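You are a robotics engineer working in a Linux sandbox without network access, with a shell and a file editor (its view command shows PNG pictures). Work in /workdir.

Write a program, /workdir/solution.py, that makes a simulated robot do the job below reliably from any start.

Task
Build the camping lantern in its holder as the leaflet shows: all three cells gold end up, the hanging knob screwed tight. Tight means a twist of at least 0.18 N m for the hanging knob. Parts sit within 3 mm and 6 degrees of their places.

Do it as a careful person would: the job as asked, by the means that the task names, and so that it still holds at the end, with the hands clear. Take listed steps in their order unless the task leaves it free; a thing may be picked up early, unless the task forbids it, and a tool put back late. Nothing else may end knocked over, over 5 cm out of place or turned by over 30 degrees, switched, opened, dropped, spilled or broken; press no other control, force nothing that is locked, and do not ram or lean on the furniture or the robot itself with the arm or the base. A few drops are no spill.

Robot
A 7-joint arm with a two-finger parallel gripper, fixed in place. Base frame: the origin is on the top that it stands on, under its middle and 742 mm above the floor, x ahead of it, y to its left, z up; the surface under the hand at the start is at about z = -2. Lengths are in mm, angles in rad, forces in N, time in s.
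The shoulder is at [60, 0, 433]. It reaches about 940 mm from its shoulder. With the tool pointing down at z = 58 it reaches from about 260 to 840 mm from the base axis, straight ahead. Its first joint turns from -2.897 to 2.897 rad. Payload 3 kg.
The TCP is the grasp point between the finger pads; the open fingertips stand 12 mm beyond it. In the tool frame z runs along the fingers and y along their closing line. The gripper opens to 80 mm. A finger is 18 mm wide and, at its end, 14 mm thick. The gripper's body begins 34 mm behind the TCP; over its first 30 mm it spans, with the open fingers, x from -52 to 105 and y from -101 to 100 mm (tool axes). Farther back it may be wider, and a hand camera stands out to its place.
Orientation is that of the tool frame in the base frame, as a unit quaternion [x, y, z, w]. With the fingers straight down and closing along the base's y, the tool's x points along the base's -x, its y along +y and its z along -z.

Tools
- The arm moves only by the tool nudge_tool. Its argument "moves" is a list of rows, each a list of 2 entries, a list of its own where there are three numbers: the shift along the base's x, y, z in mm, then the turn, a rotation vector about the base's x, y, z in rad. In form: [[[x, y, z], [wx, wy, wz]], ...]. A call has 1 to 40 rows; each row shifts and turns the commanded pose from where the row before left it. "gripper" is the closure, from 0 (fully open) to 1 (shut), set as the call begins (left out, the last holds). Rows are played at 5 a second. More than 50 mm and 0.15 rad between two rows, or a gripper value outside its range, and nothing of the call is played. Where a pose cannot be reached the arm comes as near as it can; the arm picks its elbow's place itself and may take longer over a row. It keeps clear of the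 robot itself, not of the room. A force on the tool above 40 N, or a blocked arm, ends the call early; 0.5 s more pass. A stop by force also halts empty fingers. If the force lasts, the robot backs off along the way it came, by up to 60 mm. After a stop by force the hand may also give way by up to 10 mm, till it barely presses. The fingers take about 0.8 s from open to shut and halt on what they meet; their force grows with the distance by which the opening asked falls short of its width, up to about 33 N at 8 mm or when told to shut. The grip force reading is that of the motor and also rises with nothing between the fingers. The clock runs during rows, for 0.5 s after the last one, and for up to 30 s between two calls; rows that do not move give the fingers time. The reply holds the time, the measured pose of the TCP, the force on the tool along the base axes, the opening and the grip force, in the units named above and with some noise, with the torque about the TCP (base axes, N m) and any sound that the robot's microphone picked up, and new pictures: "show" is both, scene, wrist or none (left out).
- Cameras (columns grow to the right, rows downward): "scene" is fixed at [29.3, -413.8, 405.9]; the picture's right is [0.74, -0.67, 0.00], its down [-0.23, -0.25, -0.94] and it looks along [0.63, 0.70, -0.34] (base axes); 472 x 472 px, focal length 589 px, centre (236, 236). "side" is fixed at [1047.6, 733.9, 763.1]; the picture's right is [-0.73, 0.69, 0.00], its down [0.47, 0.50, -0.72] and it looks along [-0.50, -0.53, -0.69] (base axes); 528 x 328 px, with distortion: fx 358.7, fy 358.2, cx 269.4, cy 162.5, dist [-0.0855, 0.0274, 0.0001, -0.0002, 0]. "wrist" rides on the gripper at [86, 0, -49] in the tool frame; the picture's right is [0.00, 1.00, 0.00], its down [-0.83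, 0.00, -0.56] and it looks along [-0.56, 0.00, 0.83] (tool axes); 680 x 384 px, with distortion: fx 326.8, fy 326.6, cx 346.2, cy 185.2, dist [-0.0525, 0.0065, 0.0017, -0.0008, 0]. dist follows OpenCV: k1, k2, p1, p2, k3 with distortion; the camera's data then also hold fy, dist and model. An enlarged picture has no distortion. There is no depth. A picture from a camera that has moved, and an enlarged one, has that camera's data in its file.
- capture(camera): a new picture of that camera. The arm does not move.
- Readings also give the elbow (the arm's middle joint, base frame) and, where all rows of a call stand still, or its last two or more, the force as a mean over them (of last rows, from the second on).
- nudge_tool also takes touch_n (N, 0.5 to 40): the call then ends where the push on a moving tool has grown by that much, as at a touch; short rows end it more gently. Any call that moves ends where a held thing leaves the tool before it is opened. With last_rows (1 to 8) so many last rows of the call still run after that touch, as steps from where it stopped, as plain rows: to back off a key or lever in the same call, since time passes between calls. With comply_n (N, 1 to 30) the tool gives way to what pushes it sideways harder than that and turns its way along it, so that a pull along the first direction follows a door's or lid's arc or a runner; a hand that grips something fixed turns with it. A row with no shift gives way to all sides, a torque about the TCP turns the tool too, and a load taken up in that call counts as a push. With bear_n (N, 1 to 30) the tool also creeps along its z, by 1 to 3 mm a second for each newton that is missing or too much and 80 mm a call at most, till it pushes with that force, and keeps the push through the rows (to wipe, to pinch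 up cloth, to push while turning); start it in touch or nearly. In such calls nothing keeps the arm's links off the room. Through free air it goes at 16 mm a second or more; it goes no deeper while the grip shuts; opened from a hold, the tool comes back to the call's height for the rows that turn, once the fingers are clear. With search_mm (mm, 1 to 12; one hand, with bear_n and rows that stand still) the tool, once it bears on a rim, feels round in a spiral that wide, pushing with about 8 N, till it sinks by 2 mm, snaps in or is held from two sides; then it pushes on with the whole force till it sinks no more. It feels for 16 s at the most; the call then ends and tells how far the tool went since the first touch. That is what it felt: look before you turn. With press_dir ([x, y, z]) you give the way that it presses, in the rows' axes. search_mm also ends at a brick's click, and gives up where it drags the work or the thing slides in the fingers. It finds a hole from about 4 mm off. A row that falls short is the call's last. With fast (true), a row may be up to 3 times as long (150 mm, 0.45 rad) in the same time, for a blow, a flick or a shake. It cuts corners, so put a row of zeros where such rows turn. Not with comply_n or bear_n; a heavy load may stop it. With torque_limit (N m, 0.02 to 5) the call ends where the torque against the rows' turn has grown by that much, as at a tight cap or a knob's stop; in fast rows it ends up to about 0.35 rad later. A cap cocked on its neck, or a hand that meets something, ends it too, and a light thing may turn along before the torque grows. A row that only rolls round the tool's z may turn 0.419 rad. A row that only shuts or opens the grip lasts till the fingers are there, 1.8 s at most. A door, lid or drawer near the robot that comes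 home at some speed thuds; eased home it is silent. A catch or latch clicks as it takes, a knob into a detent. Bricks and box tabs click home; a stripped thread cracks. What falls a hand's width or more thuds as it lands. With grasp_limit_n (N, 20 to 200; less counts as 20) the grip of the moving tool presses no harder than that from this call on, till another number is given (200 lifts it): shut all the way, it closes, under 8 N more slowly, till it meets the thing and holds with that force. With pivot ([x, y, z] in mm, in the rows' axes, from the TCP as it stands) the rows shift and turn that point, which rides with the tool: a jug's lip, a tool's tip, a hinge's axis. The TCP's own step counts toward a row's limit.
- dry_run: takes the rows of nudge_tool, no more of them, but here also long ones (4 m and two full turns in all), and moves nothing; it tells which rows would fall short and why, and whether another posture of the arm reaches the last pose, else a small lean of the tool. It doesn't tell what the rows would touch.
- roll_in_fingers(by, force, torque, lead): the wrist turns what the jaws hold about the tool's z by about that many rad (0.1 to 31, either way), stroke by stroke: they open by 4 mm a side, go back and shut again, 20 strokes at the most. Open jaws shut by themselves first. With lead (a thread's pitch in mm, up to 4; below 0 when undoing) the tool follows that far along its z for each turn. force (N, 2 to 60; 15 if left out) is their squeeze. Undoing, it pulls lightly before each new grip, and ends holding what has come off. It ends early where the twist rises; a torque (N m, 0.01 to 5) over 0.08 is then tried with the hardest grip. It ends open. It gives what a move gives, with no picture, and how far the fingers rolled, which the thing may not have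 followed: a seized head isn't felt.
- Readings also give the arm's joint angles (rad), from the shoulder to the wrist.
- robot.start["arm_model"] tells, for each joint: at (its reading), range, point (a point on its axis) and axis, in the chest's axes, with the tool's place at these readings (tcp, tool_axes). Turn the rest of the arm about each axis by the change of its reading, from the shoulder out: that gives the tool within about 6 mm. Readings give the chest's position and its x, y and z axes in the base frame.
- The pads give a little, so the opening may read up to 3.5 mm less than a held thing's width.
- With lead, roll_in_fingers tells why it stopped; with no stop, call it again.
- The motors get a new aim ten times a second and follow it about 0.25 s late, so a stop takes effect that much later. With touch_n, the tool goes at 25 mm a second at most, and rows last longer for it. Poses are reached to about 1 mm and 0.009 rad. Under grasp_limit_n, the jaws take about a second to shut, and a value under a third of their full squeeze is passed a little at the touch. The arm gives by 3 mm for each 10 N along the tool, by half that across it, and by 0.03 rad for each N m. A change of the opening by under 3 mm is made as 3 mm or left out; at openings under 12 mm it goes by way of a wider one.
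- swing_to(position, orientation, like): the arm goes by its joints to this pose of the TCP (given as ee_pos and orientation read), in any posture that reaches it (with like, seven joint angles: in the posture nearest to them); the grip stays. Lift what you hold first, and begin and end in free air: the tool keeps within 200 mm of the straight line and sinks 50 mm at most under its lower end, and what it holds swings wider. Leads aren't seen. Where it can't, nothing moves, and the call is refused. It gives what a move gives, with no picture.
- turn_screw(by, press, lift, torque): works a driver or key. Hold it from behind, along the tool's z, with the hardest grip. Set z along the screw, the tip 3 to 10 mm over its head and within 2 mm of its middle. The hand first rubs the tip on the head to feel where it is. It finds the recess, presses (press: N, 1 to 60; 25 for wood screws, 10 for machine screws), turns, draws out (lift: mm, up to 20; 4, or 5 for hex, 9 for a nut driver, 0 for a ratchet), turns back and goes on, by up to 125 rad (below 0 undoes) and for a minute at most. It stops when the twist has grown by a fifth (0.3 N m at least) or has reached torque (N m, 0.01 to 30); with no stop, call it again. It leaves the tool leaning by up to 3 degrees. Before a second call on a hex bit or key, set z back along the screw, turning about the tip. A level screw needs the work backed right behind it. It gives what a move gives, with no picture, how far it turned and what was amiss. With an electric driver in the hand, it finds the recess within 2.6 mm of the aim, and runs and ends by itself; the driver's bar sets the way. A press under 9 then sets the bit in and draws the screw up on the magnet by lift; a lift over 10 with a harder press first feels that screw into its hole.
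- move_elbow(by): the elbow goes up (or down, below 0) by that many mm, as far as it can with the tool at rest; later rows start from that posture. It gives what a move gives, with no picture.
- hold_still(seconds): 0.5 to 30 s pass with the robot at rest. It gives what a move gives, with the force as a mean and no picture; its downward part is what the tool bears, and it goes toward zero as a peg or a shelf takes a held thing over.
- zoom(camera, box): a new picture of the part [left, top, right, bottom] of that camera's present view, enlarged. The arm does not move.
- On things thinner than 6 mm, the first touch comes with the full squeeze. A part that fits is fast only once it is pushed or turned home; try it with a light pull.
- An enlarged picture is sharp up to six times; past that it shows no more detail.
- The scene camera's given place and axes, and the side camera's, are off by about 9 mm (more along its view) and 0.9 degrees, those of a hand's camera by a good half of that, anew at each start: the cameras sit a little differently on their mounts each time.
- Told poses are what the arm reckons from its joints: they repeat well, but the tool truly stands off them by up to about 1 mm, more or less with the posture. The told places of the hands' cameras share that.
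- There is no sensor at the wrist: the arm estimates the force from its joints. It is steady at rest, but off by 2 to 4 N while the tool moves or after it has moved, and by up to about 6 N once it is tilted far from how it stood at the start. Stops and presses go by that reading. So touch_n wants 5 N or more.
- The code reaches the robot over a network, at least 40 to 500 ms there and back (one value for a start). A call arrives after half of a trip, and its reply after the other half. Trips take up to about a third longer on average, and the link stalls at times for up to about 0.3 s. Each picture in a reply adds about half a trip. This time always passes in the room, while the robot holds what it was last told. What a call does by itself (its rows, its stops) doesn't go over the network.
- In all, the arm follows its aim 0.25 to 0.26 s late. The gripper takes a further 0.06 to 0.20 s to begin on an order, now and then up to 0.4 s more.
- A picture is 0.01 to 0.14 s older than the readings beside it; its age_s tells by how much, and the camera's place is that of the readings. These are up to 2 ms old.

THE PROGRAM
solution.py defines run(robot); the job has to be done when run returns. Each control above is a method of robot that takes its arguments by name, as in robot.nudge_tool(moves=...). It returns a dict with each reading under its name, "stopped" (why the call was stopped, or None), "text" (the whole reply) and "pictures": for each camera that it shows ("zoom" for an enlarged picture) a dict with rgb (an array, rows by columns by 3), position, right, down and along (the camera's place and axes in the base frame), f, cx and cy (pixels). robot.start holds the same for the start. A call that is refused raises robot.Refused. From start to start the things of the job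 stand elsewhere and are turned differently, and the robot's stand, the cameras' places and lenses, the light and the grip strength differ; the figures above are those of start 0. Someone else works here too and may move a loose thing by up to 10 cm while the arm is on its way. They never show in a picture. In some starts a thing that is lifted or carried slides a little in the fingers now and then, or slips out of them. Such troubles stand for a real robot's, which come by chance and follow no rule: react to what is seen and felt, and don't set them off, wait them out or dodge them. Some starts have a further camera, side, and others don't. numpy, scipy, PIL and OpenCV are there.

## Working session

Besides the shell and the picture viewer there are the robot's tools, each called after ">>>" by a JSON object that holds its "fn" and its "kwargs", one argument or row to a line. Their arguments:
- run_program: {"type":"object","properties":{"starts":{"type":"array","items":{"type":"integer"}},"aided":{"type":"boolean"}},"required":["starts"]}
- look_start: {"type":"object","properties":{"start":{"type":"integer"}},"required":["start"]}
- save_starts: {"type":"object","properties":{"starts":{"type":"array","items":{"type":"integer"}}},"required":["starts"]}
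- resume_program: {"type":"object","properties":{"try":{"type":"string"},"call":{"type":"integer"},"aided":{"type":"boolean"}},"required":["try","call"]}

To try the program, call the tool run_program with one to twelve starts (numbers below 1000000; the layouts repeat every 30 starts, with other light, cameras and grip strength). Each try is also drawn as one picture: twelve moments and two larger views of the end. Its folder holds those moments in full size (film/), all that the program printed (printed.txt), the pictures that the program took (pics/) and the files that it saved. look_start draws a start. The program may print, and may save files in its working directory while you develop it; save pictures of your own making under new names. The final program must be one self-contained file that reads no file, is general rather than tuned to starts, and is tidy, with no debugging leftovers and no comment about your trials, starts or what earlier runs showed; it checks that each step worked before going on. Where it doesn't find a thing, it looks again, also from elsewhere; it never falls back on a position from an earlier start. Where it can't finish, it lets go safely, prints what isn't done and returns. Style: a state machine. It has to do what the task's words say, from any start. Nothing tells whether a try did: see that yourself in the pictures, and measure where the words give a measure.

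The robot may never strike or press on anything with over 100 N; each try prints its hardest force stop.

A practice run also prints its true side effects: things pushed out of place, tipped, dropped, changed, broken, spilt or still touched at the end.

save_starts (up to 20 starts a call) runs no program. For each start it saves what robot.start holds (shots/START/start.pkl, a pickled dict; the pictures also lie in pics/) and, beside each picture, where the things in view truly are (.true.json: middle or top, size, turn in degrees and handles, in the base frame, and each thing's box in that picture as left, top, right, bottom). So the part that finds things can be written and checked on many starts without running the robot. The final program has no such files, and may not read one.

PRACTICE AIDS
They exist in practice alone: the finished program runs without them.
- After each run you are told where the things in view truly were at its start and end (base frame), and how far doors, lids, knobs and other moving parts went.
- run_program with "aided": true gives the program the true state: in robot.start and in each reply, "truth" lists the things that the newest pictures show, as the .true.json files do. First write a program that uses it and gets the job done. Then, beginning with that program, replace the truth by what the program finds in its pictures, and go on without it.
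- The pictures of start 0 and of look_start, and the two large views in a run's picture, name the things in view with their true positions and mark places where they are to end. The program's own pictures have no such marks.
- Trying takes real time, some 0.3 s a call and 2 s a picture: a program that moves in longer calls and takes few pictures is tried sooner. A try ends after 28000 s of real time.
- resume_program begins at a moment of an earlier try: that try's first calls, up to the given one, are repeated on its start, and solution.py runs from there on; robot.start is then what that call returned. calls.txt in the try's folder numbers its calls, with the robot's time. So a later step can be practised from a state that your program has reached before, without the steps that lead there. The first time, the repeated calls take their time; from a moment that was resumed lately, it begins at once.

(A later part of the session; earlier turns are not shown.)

View /tmp/o.jpg

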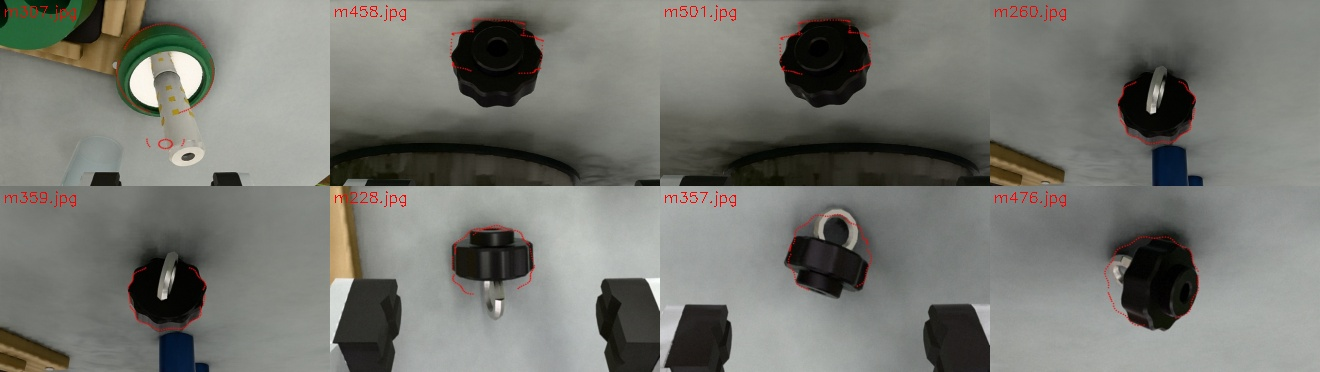

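```bash
cd /workdir && ls && wc -l src/*.py && cat final.sh build.sh && cat src/a_geometry.py src/b_kinematics.py src/c_parts.py
```

```text
__pycache__
build.sh
dev.py
dev_drop.py
dev_drop2.py
dev_truth.py
dev_x.py
e1.py
final.sh
geo.py
geo2.py
lib.py
mont.py
old_job.py
pics
runs
shots
slips.sh
solution.py
src
start0
story.sh
sub.py
summ.py
t1.py
t2.py
t_base.py
t_cal.py
t_det.py
t_det2.py
t_dim.py
t_dim2.py
t_edges.py
t_fallen.py
t_ik.py
t_mast.py
t_plan.py
t_route.py
t_wall.py
tile.py
x0.py
x_survey.py
   90 src/a_geometry.py
   98 src/b_kinematics.py
  189 src/c_parts.py
  227 src/d_vision.py
  108 src/e_detect.py
  365 src/f_room.py
  150 src/g_arm.py
  127 src/h_scout.py
  307 src/i_job.py
 1661 total
#!/bin/bash
cd /workdir; cat src/*.py | grep -vE '^\s*(note\(|show\(|if zoomed: show\(|zoomed = )' > solution.py; python3 -c "import solution" && wc -l solution.py
#!/bin/bash
cd /workdir; cat src/*.py "$@" > solution.py; python3 -m py_compile solution.py
"""Builds the camping lantern: three cells, lamp deck, diffuser, globe, hood and hanging knob.

Lengths are in mm, angles in rad, forces in N. The states of the job are in class Job.
"""
from copy import copy
from dataclasses import dataclass, field, replace

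import cv2
import numpy as np
from scipy import ndimage
from scipy.spatial.transform import Rotation

UP = np.array([0.0, 0.0, 1.0])
AZIMUTHS = np.arange(24) * np.pi / 12


# ---------------------------------------------------------------- geometry

def unit(v):
    v = np.asarray(v, float)
    return v / np.maximum(np.linalg.norm(v, axis=-1, keepdims=True), 1e-12)


def turn(vector):
    return Rotation.from_rotvec(vector).as_matrix()


def turn_between(start, end):
    return Rotation.from_matrix(end @ start.T).as_rotvec()


def heading(angle):
    """The level unit vector(s) at that bearing."""
    return np.stack([np.cos(angle), np.sin(angle), np.zeros_like(angle)], axis=-1)


def bearing(v):
    return float(np.arctan2(v[1], v[0]))


def wrap(angle):
    return (angle + np.pi) % (2 * np.pi) - np.pi


def level_distance(a, b):
    return np.linalg.norm((np.asarray(a) - np.asarray(b))[..., :2], axis=-1)


def angle_between(a, b):
    return float(np.arccos(np.clip(unit(a) @ unit(b), -1, 1)))


def aligning(a, b):
    """The least turn that takes direction a to direction b."""
    return turn(unit(np.cross(a, b)) * angle_between(a, b))


@dataclass
class Pose:
    p: np.ndarray
    R: np.ndarray = field(default_factory=lambda: np.eye(3))

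    def __post_init__(self):
        self.p = np.array(self.p, float)

    def __call__(self, points):
        return np.asarray(points, float) @ self.R.T + self.p

    def __matmul__(self, other):
        return Pose(self(other.p), self.R @ other.R)

    def inverse(self):
        return Pose(-self.R.T @ self.p, self.R.T)

    def shifted(self, by):
        return Pose(self.p + by, self.R)

    def spun(self, angle):
        return Pose(self.p, self.R @ turn(angle * UP))

    @property
    def axis(self):
        return self.R[:, 2]


def small_pose(x):
    """A pose from three shifts and a rotation vector."""
    return Pose(x[:3], turn(x[3:6]))


# ---------------------------------------------------------------- kinematics

LEAST_REACH = 285.0     # from the shoulder to the wrist, with the elbow well short of its end


def tool_rotation(azimuth, lean):
    """Fingers down, leaning toward `azimuth`; the camera is behind, low for a positive lean."""
    return turn(UP * azimuth) @ turn([0, np.pi - lean, 0])


class Kinematics:
    """Forward and inverse kinematics from the arm's own model, for many postures at once."""

    def __init__(self, start):
        model = start["arm_model"]
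        chest = Pose(start["chest position"], np.array(start["chest axes"]).T)
        self.zero = np.array(model["at"])
        margin = np.array([0.05, 0.05, 0.05, 0.09, 0.08, 0.05, 0.15])
        self.low, self.high = np.array(model["range"]).T + [margin, -margin]
        self.high[0] = 2.05                         # beyond it, the elbow meets the robot's mast
        self.low[2], self.high[2] = -1.6, 1.6       # the elbow stays up
        self.points = chest(model["point"])
        self.axes = unit(np.array(model["axis"]) @ chest.R.T)
        self.tool = chest @ Pose(model["tcp"], np.array(model["tool_axes"]).T)
        self.shoulder = self.points[0]

    def confine(self, azimuth):
        """Keeps the arm on the side of its work, since the rest of the room is not known."""
        self.low[0], self.high[0] = np.clip(azimuth + np.array([-1.6, 1.6]), self.low[0], self.high[0])

    def forward(self, q):
        """The tool's place and axes, and each joint's place and axis, for each row of q."""
        q = np.atleast_2d(q)
        R, shift = np.tile(np.eye(3), (len(q), 1, 1)), np.zeros((len(q), 3))
        points, axes = [], []
        for point, axis, angle in zip(self.points, self.axes, (q - self.zero).T):
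            points.append(R @ point + shift)
            axes.append(R @ axis)
            R = R @ turn(angle[:, None] * axis)
            shift = points[-1] - R @ point
        return R @ self.tool.p + shift, R @ self.tool.R, np.stack(points, 1), np.stack(axes, 1)

    def solve(self, poses, near, easing=0, facing_counts=True):
        """Postures for the poses, from `near` on, and their strain (infinite where there is none).

        For `easing` steps the elbow gives way toward less strain.
        """
        p, R = np.array([pose.p for pose in poses]), np.array([pose.R for pose in poses])
        q = np.clip(np.atleast_2d(near), self.low, self.high)
        for step in range(easing + 20):
            at, facing, points, axes = self.forward(q)
            twist = Rotation.from_matrix(R @ facing.transpose(0, 2, 1)).as_rotvec()
            error = np.hstack([(p - at) / 300, facing_counts * twist])
            Jt = np.concatenate([np.cross(axes, at[:, None] - points) / 300, facing_counts * axes], axis=2)
            ease = np.clip(-0.15 * self.strain(q)[1], -0.1, 0.1) * (step < easing)
            change = np.zeros_like(q)
            for _ in range(2):      # the second time without the joints that have come to an end
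                Jt = Jt * ~((q <= self.low) & (change < 0) | (q >= self.high) & (change > 0))[..., None]
                J = Jt.transpose(0, 2, 1)
                rest = error[..., None] - J @ ease[..., None]
                change = ease + (Jt @ np.linalg.solve(J @ Jt + 1e-3 * np.eye(6), rest))[..., 0]
            change /= np.maximum(1, np.abs(change).max(axis=1, keepdims=True) / 0.3)
            q = np.clip(q + change, self.low, self.high)
        return q, np.where(np.linalg.norm(error, axis=1) < 0.002, self.strain(q)[0], np.inf)

    def raised(self, posture, points, floor):
        """A posture near the given one that has these points of the tool no lower than the floor."""
        pose = self.pose(posture)
        lift = floor - pose(points)[:, 2].min()
        if lift < 10:
            return posture
        wrist = self.forward(posture)[2][0, 5] - self.shoulder + lift * UP
        cramped = np.sqrt(max(LEAST_REACH ** 2 - wrist[2] ** 2, 0)) - np.hypot(*wrist[:2])
        pose = pose.shifted(lift * UP + max(cramped, 0) * heading(bearing(wrist)))
        q, strain = self.solve([pose], posture)
        if strain[0] == np.inf or np.abs(q - posture).max() > 0.9:
            q, _ = self.solve([pose], posture, facing_counts=False)
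        return q[0]

    def pose(self, posture):
        p, R, _, _ = self.forward(posture)
        return Pose(p[0], R[0])

    def postures(self, poses, count=24):
        """That many tries at a posture for each pose, pose by pose, and their strain."""
        seeds = np.random.default_rng(0).uniform(self.low, self.high, (count, 7))
        seeds[:, [1, 3, 5]] = 0.7, 1.9, 0.8
        return self.solve([pose for pose in poses for _ in seeds], np.tile(seeds, (len(poses), 1)), easing=50)

    def strain(self, q):
        """How awkward postures are, and the slope of that: a swung elbow, joints near their ends."""
        weight = np.array([0, 0, 1.0, 0, 0.15, 0, 0])
        low = self.low + [0.4, 0.4, 0.4, 0.8, 0.35, 0.6, 0.4]
        high = self.high - [0.2, 0.3, 0.4, 0.25, 0.35, 0.4, 0.4]
        beyond = q - np.clip(q, low, high)
        return (weight * q ** 2 + 5 * beyond ** 2).sum(axis=1), 2 * (weight * q + 5 * beyond)


# ---------------------------------------------------------------- the parts

# Colour keys: weights of red, green and blue that fall by about 1 across an edge, going outward.
GREEN = np.array([-1, 1, 0]) / 25
NAVY = np.array([-1, -0.6, 0.6]) / 55
GOLD = np.array([1, 0, -1]) / 70
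IVORY = np.array([1.15, 0.15, -0.85]) / 16
GLASS = np.array([-1, 0.2, 0.95]) / 7
DARK = -np.ones(3) / 150
SHADE = -np.ones(3) / 60

FULL_GAP = 80.0
PAD_MIDDLE, PAD_HALF = 3.0, 9.0     # a pad's middle beyond the TCP, and half its side
BASE_HEIGHT, BASE_RADIUS = 54.0, 40.0
WELL_RADIUS, WELL_OFFSET = 13.55, 21.0
ROD_HEIGHT, ROD_RADIUS = 175.0, 3.0
HOLDER = [(70, 70, 13), (57, 57, 24)]       # half widths and height of its board and of its fences


@dataclass
class Rim:
    """A circular edge: where a wall's upper `end` (+1) or lower end (-1) is outlined, or a hole (0)."""
    radius: float
    z: float
    key: np.ndarray
    end: int = 0
    count: int = 72
    centre: tuple = (0.0, 0.0, 0.0)
    lobes: int = 0
    swell: float = 0.0
    chamfer: float = 0.0

    def trace(self, eye):
        angle = np.arange(self.count) * 2 * np.pi / self.count
        out = heading(angle)
        radius = self.radius + self.swell * np.cos(self.lobes * angle)
        slope = -self.swell * self.lobes * np.sin(self.lobes * angle) / self.radius
        points = self.centre + radius[:, None] * out + self.z * UP
        along = unit(np.cross(UP, out) + slope[:, None] * out)
        facing, over = ((eye - points) * out).sum(axis=1), eye[2] - self.z
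        inner = (facing + self.end * over) * facing > 0
        points -= self.chamfer * np.where(inner[:, None], out, self.end * UP)
        keep = self.shows(facing, over)
        return points[keep], along[keep], out[keep] + self.end * UP

    def shows(self, facing, over):
        return self.end * facing * over <= 0


class Band(Rim):
    """A line round a wall, where the wall faces the eye."""

    def shows(self, facing, over):
        return facing >= 0


@dataclass
class Wall:
    """The two silhouette lines of a cylinder."""
    radius: float
    low: float
    high: float
    key: np.ndarray
    count: int = 16

    def trace(self, eye):
        distance = np.hypot(eye[0], eye[1])
        if distance < self.radius + 0.12 * abs(eye[2]):
            return (np.zeros((0, 3)),) * 3
        out = heading(bearing(eye) + np.repeat([1, -1], self.count) * np.arccos(self.radius / distance))
        z = np.tile(np.linspace(self.low, self.high, self.count), 2)
        return self.radius * out + z[:, None] * UP, np.tile(UP, (len(z), 1)), out


@dataclass(eq=False)
class Shape:
    """A thing as upright cylinders (radius, low, high) and the edges that show in a picture."""
    name: str
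    solids: list
    edges: list
    folds: int          # how often its outline repeats round its axis; 0 for a round thing

    @property
    def radius(self):
        return max(solid[0] for solid in self.solids)

    @property
    def height(self):
        return max(solid[2] for solid in self.solids)

    def hulls(self, margin):
        """For each of the cylinders, points that enclose it."""
        return [np.vstack([(radius + margin) * heading(AZIMUTHS) + z * UP for z in (low - margin, high + margin)])
                for radius, low, high in self.solids]

    def outline(self, eye):
        """Points, tangents, outward directions, keys and edge numbers, as seen from `eye`."""
        traces = [edge.trace(eye) for edge in self.edges]
        points, along, out = (np.vstack(column) for column in zip(*traces))
        number = np.repeat(np.arange(len(traces)), [len(trace[0]) for trace in traces])
        keys = np.array([edge.key for edge in self.edges])[number]
        seen = ~hidden(points, eye, self.solids)
        if self is KNOB:    # black before black makes no edge
            seen &= ~hidden(points, 2 * points - eye, self.solids)
        return points[seen], along[seen], out[seen], keys[seen], number[seen]


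@dataclass(eq=False)
class Kind(Shape):
    """A kind of loose part; its origin is the middle of its underside."""
    face: tuple         # a circle on it (radius, height), a colour key and the least level of that
    width: float        # between the pads
    grip: float         # how far down the fingers come, as a height on the part
    lean: float         # of the hand, when it fits the part
    entry: float        # height of the underside over the table when it meets its guide
    seat: float         # the same, when it is home
    falls: tuple = (np.pi / 2,)     # the tilts at which it comes to lie
    leans: tuple = (-0.8, 1.35)     # the least and the most that the hand may lean to fit it
    short: float = 1.8  # how far over its seat the hand may leave it
    ahead: float = 0.0  # how far its axis lies ahead of the pads' middle

    def held(self, lean):
        """The part's pose in the tool frame, when the hand takes it upright with that lean."""
        R = tool_rotation(0, lean)
        middle = self.grip + PAD_HALF * (np.cos(lean) + abs(np.sin(lean)))
        return Pose([-self.ahead * np.sign(lean), 0, middle] - PAD_MIDDLE * R[:, 2], R).inverse()

    def lying(self, place, azimuth, tilt):
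        """Its pose with its middle over the place, tipped toward the azimuth."""
        R = turn(azimuth * UP) @ turn([0, tilt, 0])
        lowest = (np.vstack(self.hulls(0)) @ R[2]).min()
        return Pose(place - self.height / 2 * R[:, 2] * [1, 1, 0] - lowest * UP, R)


def hidden(points, eye, solids, slack=0.9):
    """Which of the points have one of the upright cylinders between them and the eye."""
    ray = eye - points
    rise = np.where(np.abs(ray[:, 2]) < 1e-6, 1e-6, ray[:, 2])
    nearest = -(points * ray)[:, :2].sum(axis=1) / np.maximum((ray[:, :2] ** 2).sum(axis=1), 1e-9)
    blocked = np.zeros(len(points), bool)
    for radius, low, high in solids:
        ends = np.sort((np.array([[low + slack], [high - slack]]) - points[:, 2]) / rise, axis=0)
        first, last = np.clip(ends, 0, 1)
        closest = points + np.clip(nearest, first, last)[:, None] * ray
        blocked |= (last > first) & (np.hypot(closest[:, 0], closest[:, 1]) < radius - slack)
    return blocked


WELLS = WELL_OFFSET * heading(AZIMUTHS[2::8])

BASE = Shape("lantern base", [(BASE_RADIUS, 0, BASE_HEIGHT), (ROD_RADIUS + 1.5, 0, ROD_HEIGHT)],
             [Rim(BASE_RADIUS, BASE_HEIGHT, GREEN, 1, 120), Band(BASE_RADIUS, BASE_HEIGHT, -SHADE, -1, 60)]
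             + [Rim(WELL_RADIUS, BASE_HEIGHT, SHADE, 0, 48, well) for well in WELLS], folds=3)

CELL = Kind("cell", [(13, 0, 48.6)],
            [Rim(13, 0, NAVY, -1, chamfer=1.1), Wall(13, 3, 33, NAVY), Band(13, 35.2, GOLD, -1, 90),
             Wall(12.9, 38, 45, GOLD, 6), Rim(12.87, 48.6, GOLD, 1, 100, chamfer=1.4)],
            folds=0, face=(8, 48, GOLD, 0.6),
            width=25.5, grip=31.5, lean=0.7, entry=BASE_HEIGHT, seat=20, leans=(0.55, 0.9), short=9, ahead=3.5)
DECK = Kind("lamp deck", [(40, 0, 21), (34, 0, 26), (10.4, 0, 90.1)],
            [Rim(39.9, 0.3, GREEN, -1, 120), Rim(40, 20.9, GREEN, 1, 120),
             Rim(10.5, 87.6, -SHADE, 1, 40), Rim(3.7, 90.1, DARK, 0, 24)],
            folds=0, face=(22, 22, -GREEN, -0.5),
            width=20.5, grip=77.5, lean=0, entry=ROD_HEIGHT, seat=BASE_HEIGHT, falls=(np.pi / 2, 1.98),
            leans=(-0.8, 0.8))
DIFFUSER = Kind("diffuser tube", [(15, 0, 66.8)],
                [Rim(14.85, 0.5, IVORY, -1), Wall(15, 4, 62, IVORY, 24), Rim(14.9, 66.4, IVORY, 1),
                 Rim(11.15, 65.7, SHADE, 0, 48)],
                folds=0, face=(13, 66.8, -DARK, 1.3),
                width=29.5, grip=56, lean=0, entry=144, seat=76)
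GLOBE = Kind("globe", [(29, 0, 70)],
             [Rim(29, 0.3, GLASS, -1, 100), Wall(28.9, 4, 66, GLASS, 24), Rim(28.7, 69.7, GLASS, 1, 100)],
             folds=0, face=(15, 35, -DARK, 1.3),
             width=58, grip=56, lean=0, entry=82, seat=76)
HOOD = Kind("hood", [(42, 0, 3), (27, 0, 6), (17.3, 0, 20.1)],
            [Rim(41.8, 0.1, GREEN, -1, 120), Rim(41.9, 3, GREEN, 1, 120), Rim(3.7, 20.1, SHADE, 0, 32)],
            folds=0, face=(24, 5, GREEN, 0.6),
            width=34.4, grip=9, lean=0, entry=ROD_HEIGHT, seat=146, falls=())
KNOB = Kind("hanging knob", [(9, 0, 5), (14.7, 5, 16), (9, 16, 34)],
            [Rim(8.9, 0.1, SHADE, -1, 48), Wall(8.9, 1.5, 4, SHADE, 4),
             Rim(15.3, 5.4, SHADE, -1, 100, lobes=10, swell=0.6), Wall(15.75, 7, 13, SHADE, 6),
             Rim(15.35, 14.9, DARK, 1, 100, lobes=10, swell=0.6)],
            folds=10, face=(12, 16, -GREEN, -0.6),
            width=30.5, grip=4, lean=0, entry=ROD_HEIGHT, seat=166, falls=(0.7, np.pi / 2, 1.9),
            leans=(-0.25, 0.25), short=7.5)

ORDER = [CELL, CELL, CELL, DECK, DIFFUSER, GLOBE, HOOD, KNOB]
```

```bash
cd /workdir && cat src/d_vision.py src/e_detect.py
```

```text
# ---------------------------------------------------------------- vision

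class View:
    """A picture with its camera; `mount` is how the camera truly sits against its told place."""

    def __init__(self, picture, mount=None):
        self.rgb = np.asarray(picture["rgb"], np.float32)
        self.f = picture["f"]
        self.centre = np.array([picture["cx"], picture["cy"]]) - 0.5
        u, _, vt = np.linalg.svd(np.column_stack([picture["right"], picture["down"], picture["along"]]))
        self.told = Pose(picture["position"], u @ vt)
        self.pose = self.told if mount is None else self.told @ mount
        self.clear = np.zeros(self.rgb.shape[:2], np.uint8)
        self.clear[3:-3, 3:-3] = 1

    def pixels(self, local):
        """Where points that are given in the camera's frame show."""
        return self.f * local[..., :2] / np.maximum(local[..., 2:], 1.0) + self.centre

    def project(self, points):
        return self.pixels(self.pose.inverse()(points))

    def behind(self, hulls):
        """The view with all that lies behind these convex bodies marked as unseen."""
        view = copy(self)
        view.clear = self.clear.copy()
        for hull in hulls:
            local = self.pose.inverse()(hull)
            if local[:, 2].max() > 1:
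                outline = cv2.convexHull(np.clip(self.pixels(local), -2e4, 2e4).astype(np.int32))
                cv2.fillConvexPoly(view.clear, outline, 0)
        return view

    def shows(self, pixels):
        column, row = np.moveaxis(np.round(pixels).astype(int), -1, 0)
        rows, columns = self.clear.shape
        return self.clear[np.clip(row, 0, rows - 1), np.clip(column, 0, columns - 1)] > 0

    def colours(self, pixels, blur=0.8):
        """The colours at a table of pixel positions."""
        image = cv2.GaussianBlur(self.rgb, (0, 0), blur)
        where = np.clip(pixels, -1, 1e4).astype(np.float32)
        return cv2.remap(image, where, None, cv2.INTER_LINEAR, borderMode=cv2.BORDER_REPLICATE)


class Trace:
    """A shape's outline in a view, with the strength of the picture's edges across it."""

    def __init__(self, view, shape, local, reach):
        """`local` is the shape's pose in the camera's frame; `reach` (mm) is how far to look."""
        points, along, out, keys, number = shape.outline(local.inverse().p)
        pixels = view.pixels(local(points))
        seen = view.shows(pixels)
        self.view, self.expected = view, len(points)
        self.points, self.pixels, self.number = points[seen], pixels[seen], number[seen]
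        self.scale = view.f / max(np.linalg.norm(local(points.mean(axis=0))), 1.0)
        tangent = unit(view.pixels(local(self.points + 0.1 * along[seen])) - self.pixels)
        outward = view.pixels(local(self.points + 0.1 * out[seen])) - self.pixels
        self.normal = tangent[:, ::-1] * [1, -1]
        self.normal *= np.where((self.normal * outward).sum(axis=1) < 0, -1, 1)[:, None]
        self.step = max(0.5, reach * self.scale / 60, self.scale / 12)
        half = int(max(reach * self.scale, 3) / self.step)
        self.offsets = np.arange(-half, half + 1) * self.step
        self.strength = np.zeros((len(self.points), len(self.offsets)))
        if len(self.points):
            across = np.arange(-half - 3, half + 4)[:, None] * self.step
            line = self.pixels[:, None] + self.normal[:, None] * across
            lines = np.vstack([line + tangent[:, None] * k * self.step for k in (-3, 0, 3)])
            colour = view.colours(lines, max(0.9, self.step)).reshape(3, len(line), -1, 3).mean(axis=0)
            level = (colour * keys[seen][:, None]).sum(axis=2)
            self.strength = np.maximum(level[:, :-6] - level[:, 6:], 0) * view.shows(line[:, 3:-3])

    def shift(self, local):
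        """How far (pixels) each point moves outward when the shape takes that pose."""
        return ((self.view.pixels(local(self.points)) - self.pixels) * self.normal).sum(axis=1)

    def slopes(self, place, x, spread):
        """How far each point moves outward when one of x grows by its spread."""
        shifts = [self.shift(place(x + step, self.view)) for step in np.diag(spread / 1000)]
        return 1000 * (shifts - self.shift(place(x, self.view))).T

    def peaks(self):
        """The offset (pixels) and the strength of the best edge near each point."""
        s = self.strength
        top = (s[:, 1:-1] >= s[:, :-2]) & (s[:, 1:-1] > s[:, 2:])
        near = np.exp(-(self.offsets[1:-1] / self.offsets[-1]) ** 2)
        i, k = np.arange(len(s)), (top * s[:, 1:-1] * near).argmax(axis=1) + 1
        before, at, after = s[i, k - 1], s[i, k], s[i, k + 1]
        between = np.clip(0.5 * (after - before) / np.maximum(2 * at - before - after, 1e-6), -1, 1)
        return self.offsets[k] + between * self.step, at * top[i, k - 1]


@dataclass
class Fit:
    x: np.ndarray
    match: float        # the share of the visible outline that lies on an edge
    weakest: float      # the same for the worst of the shape's edges
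    seen: float         # the share of the outline that is in the picture


def align(view, shape, place, x, spread, reach):
    """Searches x +- spread for where the outline lies best; place(x, view) gives its local pose."""
    trace = Trace(view, shape, place(x, view), reach)
    if len(trace.points) < 10:
        return x
    slopes = trace.slopes(place, x, spread) / trace.step
    evidence = trace.strength ** 2 / (trace.strength ** 2 + 0.25)
    rows, middle = np.arange(len(slopes)), len(trace.offsets) // 2
    random = np.random.default_rng(0)
    tries = random.uniform(-1, 1, (3000, len(x)))
    for size in (0.08, 0.04, 0.02, 0.01, 0.005):
        table = ndimage.gaussian_filter1d(evidence, max(0.5, 0.5 * size * middle), axis=1)
        table[:, [0, -1]] = 0
        column = np.clip(np.rint(tries @ slopes.T).astype(int) + middle, 0, 2 * middle)
        score = table[rows, column].mean(axis=1) - 0.02 * (tries ** 2).mean(axis=1)
        best = tries[np.argsort(-score)[:30]]
        first, second, third = best[random.integers(0, 30, (3, 900))]
        tries = np.vstack([best, first + 0.5 * (second - third) + random.normal(0, size, first.shape)])
    return x + best[0] * spread


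def refine(views, shape, place, x, spread):
    """Moves the outline onto the nearest edges in all the views, by robust least squares."""
    for reach in (1.5, 1.0, 0.7):
        traces = [Trace(view, shape, place(x, view), reach) for view in views]
        noise = np.concatenate([np.full(len(t.points), max(0.6, 0.2 * reach * t.scale)) for t in traces])
        slopes = np.vstack([t.slopes(place, x, spread) for t in traces]) / noise[:, None]
        offset, strength = np.hstack([t.peaks() for t in traces])
        change = np.zeros(len(x))
        for _ in range(6):
            miss = offset / noise - slopes @ change
            weighted = slopes.T * np.clip(2 * strength - 0.3, 0, 1) / (1 + miss ** 2)
            change = np.linalg.solve(weighted @ slopes + 4 * np.eye(len(x)),
                                     weighted @ (offset / noise) - 4 * x / spread)
        x = x + change * spread
    good = (np.abs(offset / noise - slopes @ change) < 3) & (strength > 0.3)
    number = np.concatenate([t.number for t in traces])
    shares = [good[number == k].mean() for k in np.unique(number) if (number == k).sum() >= 15]
    return Fit(x, good.sum() / max(len(good), 10), min(shares, default=0.0),
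               len(good) / max(sum(t.expected for t in traces), 1))


def fit_pose(view, shape, pose, spread, frame=None):
    """The pose near the given one at which the shape shows, and how well it does.

    It may be off by `spread`: three shifts and three turns in that frame (else level, at its middle).
    """
    middle = pose(shape.height / 2 * UP)
    frame = frame or Pose(middle)
    spread = np.array(spread, float)
    rims = frame.inverse()(pose([edge.z * UP for edge in shape.edges if isinstance(edge, Rim)]))
    swing = np.linalg.norm(np.cross(spread[3:], rims), axis=1).max()
    reach = np.linalg.norm([*(1.2 * spread[:3]), 1.5 * swing, 1.5])
    free, spread = np.eye(6)[spread > 0], spread[spread > 0]

    def moved(x):
        return frame @ small_pose(x @ free) @ frame.inverse() @ pose

    def place(x, seen_by):
        return seen_by.pose.inverse() @ moved(x)

    x = np.zeros(len(spread))
    for share in (1, 0.3):
        x = align(view, shape, place, x, share * spread, share * reach)
    fit = refine([view], shape, place, x, spread)
    return moved(fit.x), fit


def best_fit(view, shape, poses, spread, frame=None):
    """The best of the fits from those poses, with the shape turned in any way about its axis."""
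    spins = np.arange(0, 2 * np.pi / shape.folds, 0.21) if shape.folds else [0]
    spread = [*spread[:5], max(spread[5], 0.13 * (shape.folds > 0))]
    return max((fit_pose(view, shape, pose.spun(spin), spread, frame) for pose in poses for spin in spins),
               key=lambda fitted: fitted[1].match)


def table_grid(centre, half, pitch, z):
    steps = np.arange(-half, half + pitch, pitch)
    x, y = np.meshgrid(centre[0] + steps, centre[1] + steps)
    return np.dstack([x, y, np.full_like(x, z)])


def spot_base(view):
    """Roughly where a green drum stands on a wooden board, or None."""
    pitch = 5.0
    grid = table_grid([0, 0], 900, pitch, 0.0)
    distance = np.linalg.norm(table_grid([0, 0], 75, pitch, 0.0), axis=2)
    score = level_distance(grid, [0, 0, 0]) < 900
    for height, hues, area in ((BASE_HEIGHT - 8, (115, 175), distance < BASE_RADIUS),
                               (14, (20, 55), (distance > 52) & (distance < 72))):
        pixels = view.project(grid + height * UP)
        hue, saturation, _ = cv2.split(cv2.cvtColor(view.colours(pixels), cv2.COLOR_RGB2HSV))
        mask = (hue > hues[0]) & (hue < hues[1]) & (saturation > 0.25) & view.shows(pixels)
        score = score * cv2.filter2D(mask.astype(np.float32), -1, area / area.sum())
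    best = np.unravel_index(score.argmax(), score.shape)
    return grid[best] if score[best] > 0.25 else None


def calibrate(views, bases):
    """The camera's mount and the base's pose that explain the base's pose in each of the views."""
    spread = np.array([5, 5, 5, 0.01, 0.01, 0.01, 10, 10, 10, 0.1])

    def base(x):
        return Pose(bases[-1].p + x[6:9], turn(x[9] * UP) @ bases[-1].R)

    def place(x, view):
        return (view.told @ small_pose(x)).inverse() @ base(x)

    traces = [Trace(view, BASE, view.pose.inverse() @ seen, 1.0) for view, seen in zip(views, bases)]
    x = np.zeros(len(spread))
    for _ in range(3):
        slopes = np.vstack([t.slopes(place, x, spread) for t in traces])
        miss = np.concatenate([t.shift(place(x, t.view)) for t in traces])
        x = x - spread * np.linalg.solve(slopes.T @ slopes + 30 * np.eye(len(x)),
                                         slopes.T @ miss + 30 * x / spread)
    fit = refine(views, BASE, place, x, spread)
    return small_pose(fit.x), base(fit.x), fit


def square_with_holder(view, base):
    """Of the base's three poses that look alike, the one that is square with the wooden board."""
    ways = heading(np.linspace(0, 2 * np.pi, 100))
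    border = (HOLDER[0][0] - 4) * ways / np.abs(ways).max(axis=1, keepdims=True) + HOLDER[0][2] * UP
    return max((base.spun(angle) for angle in AZIMUTHS[::8]),
               key=lambda pose: (view.colours(view.project(pose(border))[None]) @ GOLD).sum())


MAP_PITCH = 2.0


def colour_falls(view, key, table, height):
    """The view as a map of the plane at that height: its places, and where the colour key falls."""
    eye = view.pose.p
    middle = eye + view.pose.axis * min((eye[2] - table) / max(-view.pose.axis[2], 0.1), 700)
    grid = table_grid(middle, min(1.1 * (eye[2] - table), 560), MAP_PITCH, table)
    pixels = view.project(grid + height * UP)
    level = cv2.GaussianBlur(view.colours(pixels) @ key, (0, 0), 0.8)
    fall = -4 * np.dstack(np.gradient(level)[::-1]) * view.shows(pixels)[..., None]
    return grid, (fall / (0.4 + np.linalg.norm(fall, axis=2, keepdims=True))).astype(np.float32)


def agreement(fall, kernel):
    return sum(cv2.filter2D(fall[..., axis], -1, kernel[..., axis]) for axis in (0, 1))


def summits(score, kind):
    """The rows and columns of the score's peaks, the highest first."""
    peaks = (score == ndimage.maximum_filter(score, int(2 * kind.radius / MAP_PITCH))) & (score > 0.15)
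    return tuple(np.argwhere(peaks)[np.argsort(-score[peaks])].T)


def spot_standing(view, kind, table, tilt=0.0):
    """The poses on end at which the rims of that kind of part fit the view best, best first."""
    pose = kind.lying(np.zeros(3), 0, tilt)
    rims = [edge for edge in kind.edges if isinstance(edge, Rim) and edge.radius > 10.5]
    around = table_grid([0, 0], MAP_PITCH * (kind.radius // MAP_PITCH + 3), MAP_PITCH, 0)
    score = 0.0
    for rim in rims:
        grid, fall = colour_falls(view, rim.key, table, pose(rim.z * UP)[2])
        counts = rim.shows(((view.pose.p - grid)[..., :2] * unit(fall)).sum(axis=2) - rim.radius, pose.axis[2])
        ring = np.exp(-((np.linalg.norm(around, axis=2, keepdims=True) - rim.radius) / MAP_PITCH) ** 2)
        score += agreement(fall * counts[..., None], ring * unit(around) / ring.sum())
    score /= sum(0.5 if rim.end else 1.0 for rim in rims)
    return [pose.shifted(place) for place in grid[summits(score, kind)]]


def spot_upturned(view, kind, table):
    return spot_standing(view, kind, table, np.pi) if kind is CELL else []


def spot_lying(view, kind, table):
    """The fallen poses at which the outline of that kind of part fits the view best, best first."""
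    poses = [kind.lying(np.zeros(3), azimuth, tilt) for tilt in kind.falls for azimuth in np.arange(36) * np.pi / 18]
    if not poses:
        return []
    half = int((kind.radius + kind.height / 2) / MAP_PITCH) + 3
    maps = {tuple(edge.key): colour_falls(view, edge.key, table, kind.radius) for edge in kind.edges}
    scores = []
    for pose in poses:
        points, along, out, keys, _ = kind.outline(pose.inverse()(500 * UP))
        across = np.cross(along @ pose.R.T, UP)
        across *= np.sign((across * (out @ pose.R.T)).sum(axis=1, keepdims=True))
        columns, rows, _ = np.rint(pose(points) / MAP_PITCH + half).astype(int).T
        score = 0.0
        for key, (grid, fall) in maps.items():
            kernel = np.zeros((2 * half + 1, 2 * half + 1, 3))
            np.add.at(kernel, (rows, columns), across * (keys == key).all(axis=1, keepdims=True))
            score += agreement(fall, cv2.GaussianBlur(kernel, (0, 0), 0.7))
        scores.append(score / np.linalg.norm(across, axis=1).sum())
    peaks = summits(np.max(scores, axis=0), kind)
    return [poses[k].shifted(place) for k, place in zip(np.argmax(scores, axis=0)[peaks], grid[peaks])]


def face_level(view, kind, pose):
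    radius, height, key, least = kind.face
    pixels = view.project(pose(radius * heading(AZIMUTHS) + height * UP))
    return np.median(view.colours(pixels[None]) @ key) - least


LEAFLET_CORNERS = np.array([[-210, 45, 265], [-210, -96, 3], [210, -96, 3], [210, 45, 265.0]])


def spot_leaflet(views, base):
    """The pose of the leaflet, from its foot and side edges, or None. It faces the holder."""
    steps = np.linspace(0.03, 0.97, 24)[:, None]
    corners = zip(LEAFLET_CORNERS, LEAFLET_CORNERS[1:])
    edge = np.vstack([a + steps * (b - a) for a, b in corners])
    inward = np.repeat([[1, 0, 0], unit(LEAFLET_CORNERS[0] - LEAFLET_CORNERS[1]), [-1, 0, 0]], 24, axis=0)
    levels = [cv2.GaussianBlur(view.rgb @ IVORY, (0, 0), 1.0) for view in views]

    def support(tries, width):
        R = turn(tries[:, 2:] * UP).transpose(0, 2, 1)
        total = np.zeros((len(tries), len(edge)))
        for view, level in zip(views, levels):
            pixels = [view.project((edge + side * width * inward + tries[:, None] * [1, 1, 0]) @ R + base)
                      for side in (1, -1)]
            inner, outer = (cv2.remap(level, np.clip(p, -1, 1e4).astype(np.float32), None, cv2.INTER_LINEAR)
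                            for p in pixels)
            total += (np.clip(inner - outer, 0, 1) - 0.45) * view.shows(pixels[0]) * view.shows(pixels[1])
        return np.clip(total, -0.45, 0.55).mean(axis=1)

    pitch = np.array([30, 20, 0.1])
    ranges = np.arange(-8, 9), np.arange(9, 27), np.arange(63)
    tries = np.stack(np.meshgrid(*ranges), axis=-1).reshape(-1, 3) * pitch
    nearby = np.stack(np.meshgrid(*[np.arange(-2, 3)] * 3), axis=-1).reshape(-1, 3)
    for width in (22, 10, 5, 4):
        score = support(tries, width)
        best = tries[np.argsort(-score)[:12]]
        pitch = pitch / 2.5
        tries = (best[:, None] + nearby * pitch).reshape(-1, 3)
    if score.max() < 0.15:
        return None
    return Pose(base, turn(best[0, 2] * UP)) @ Pose(best[0] * [1, 1, 0])
```

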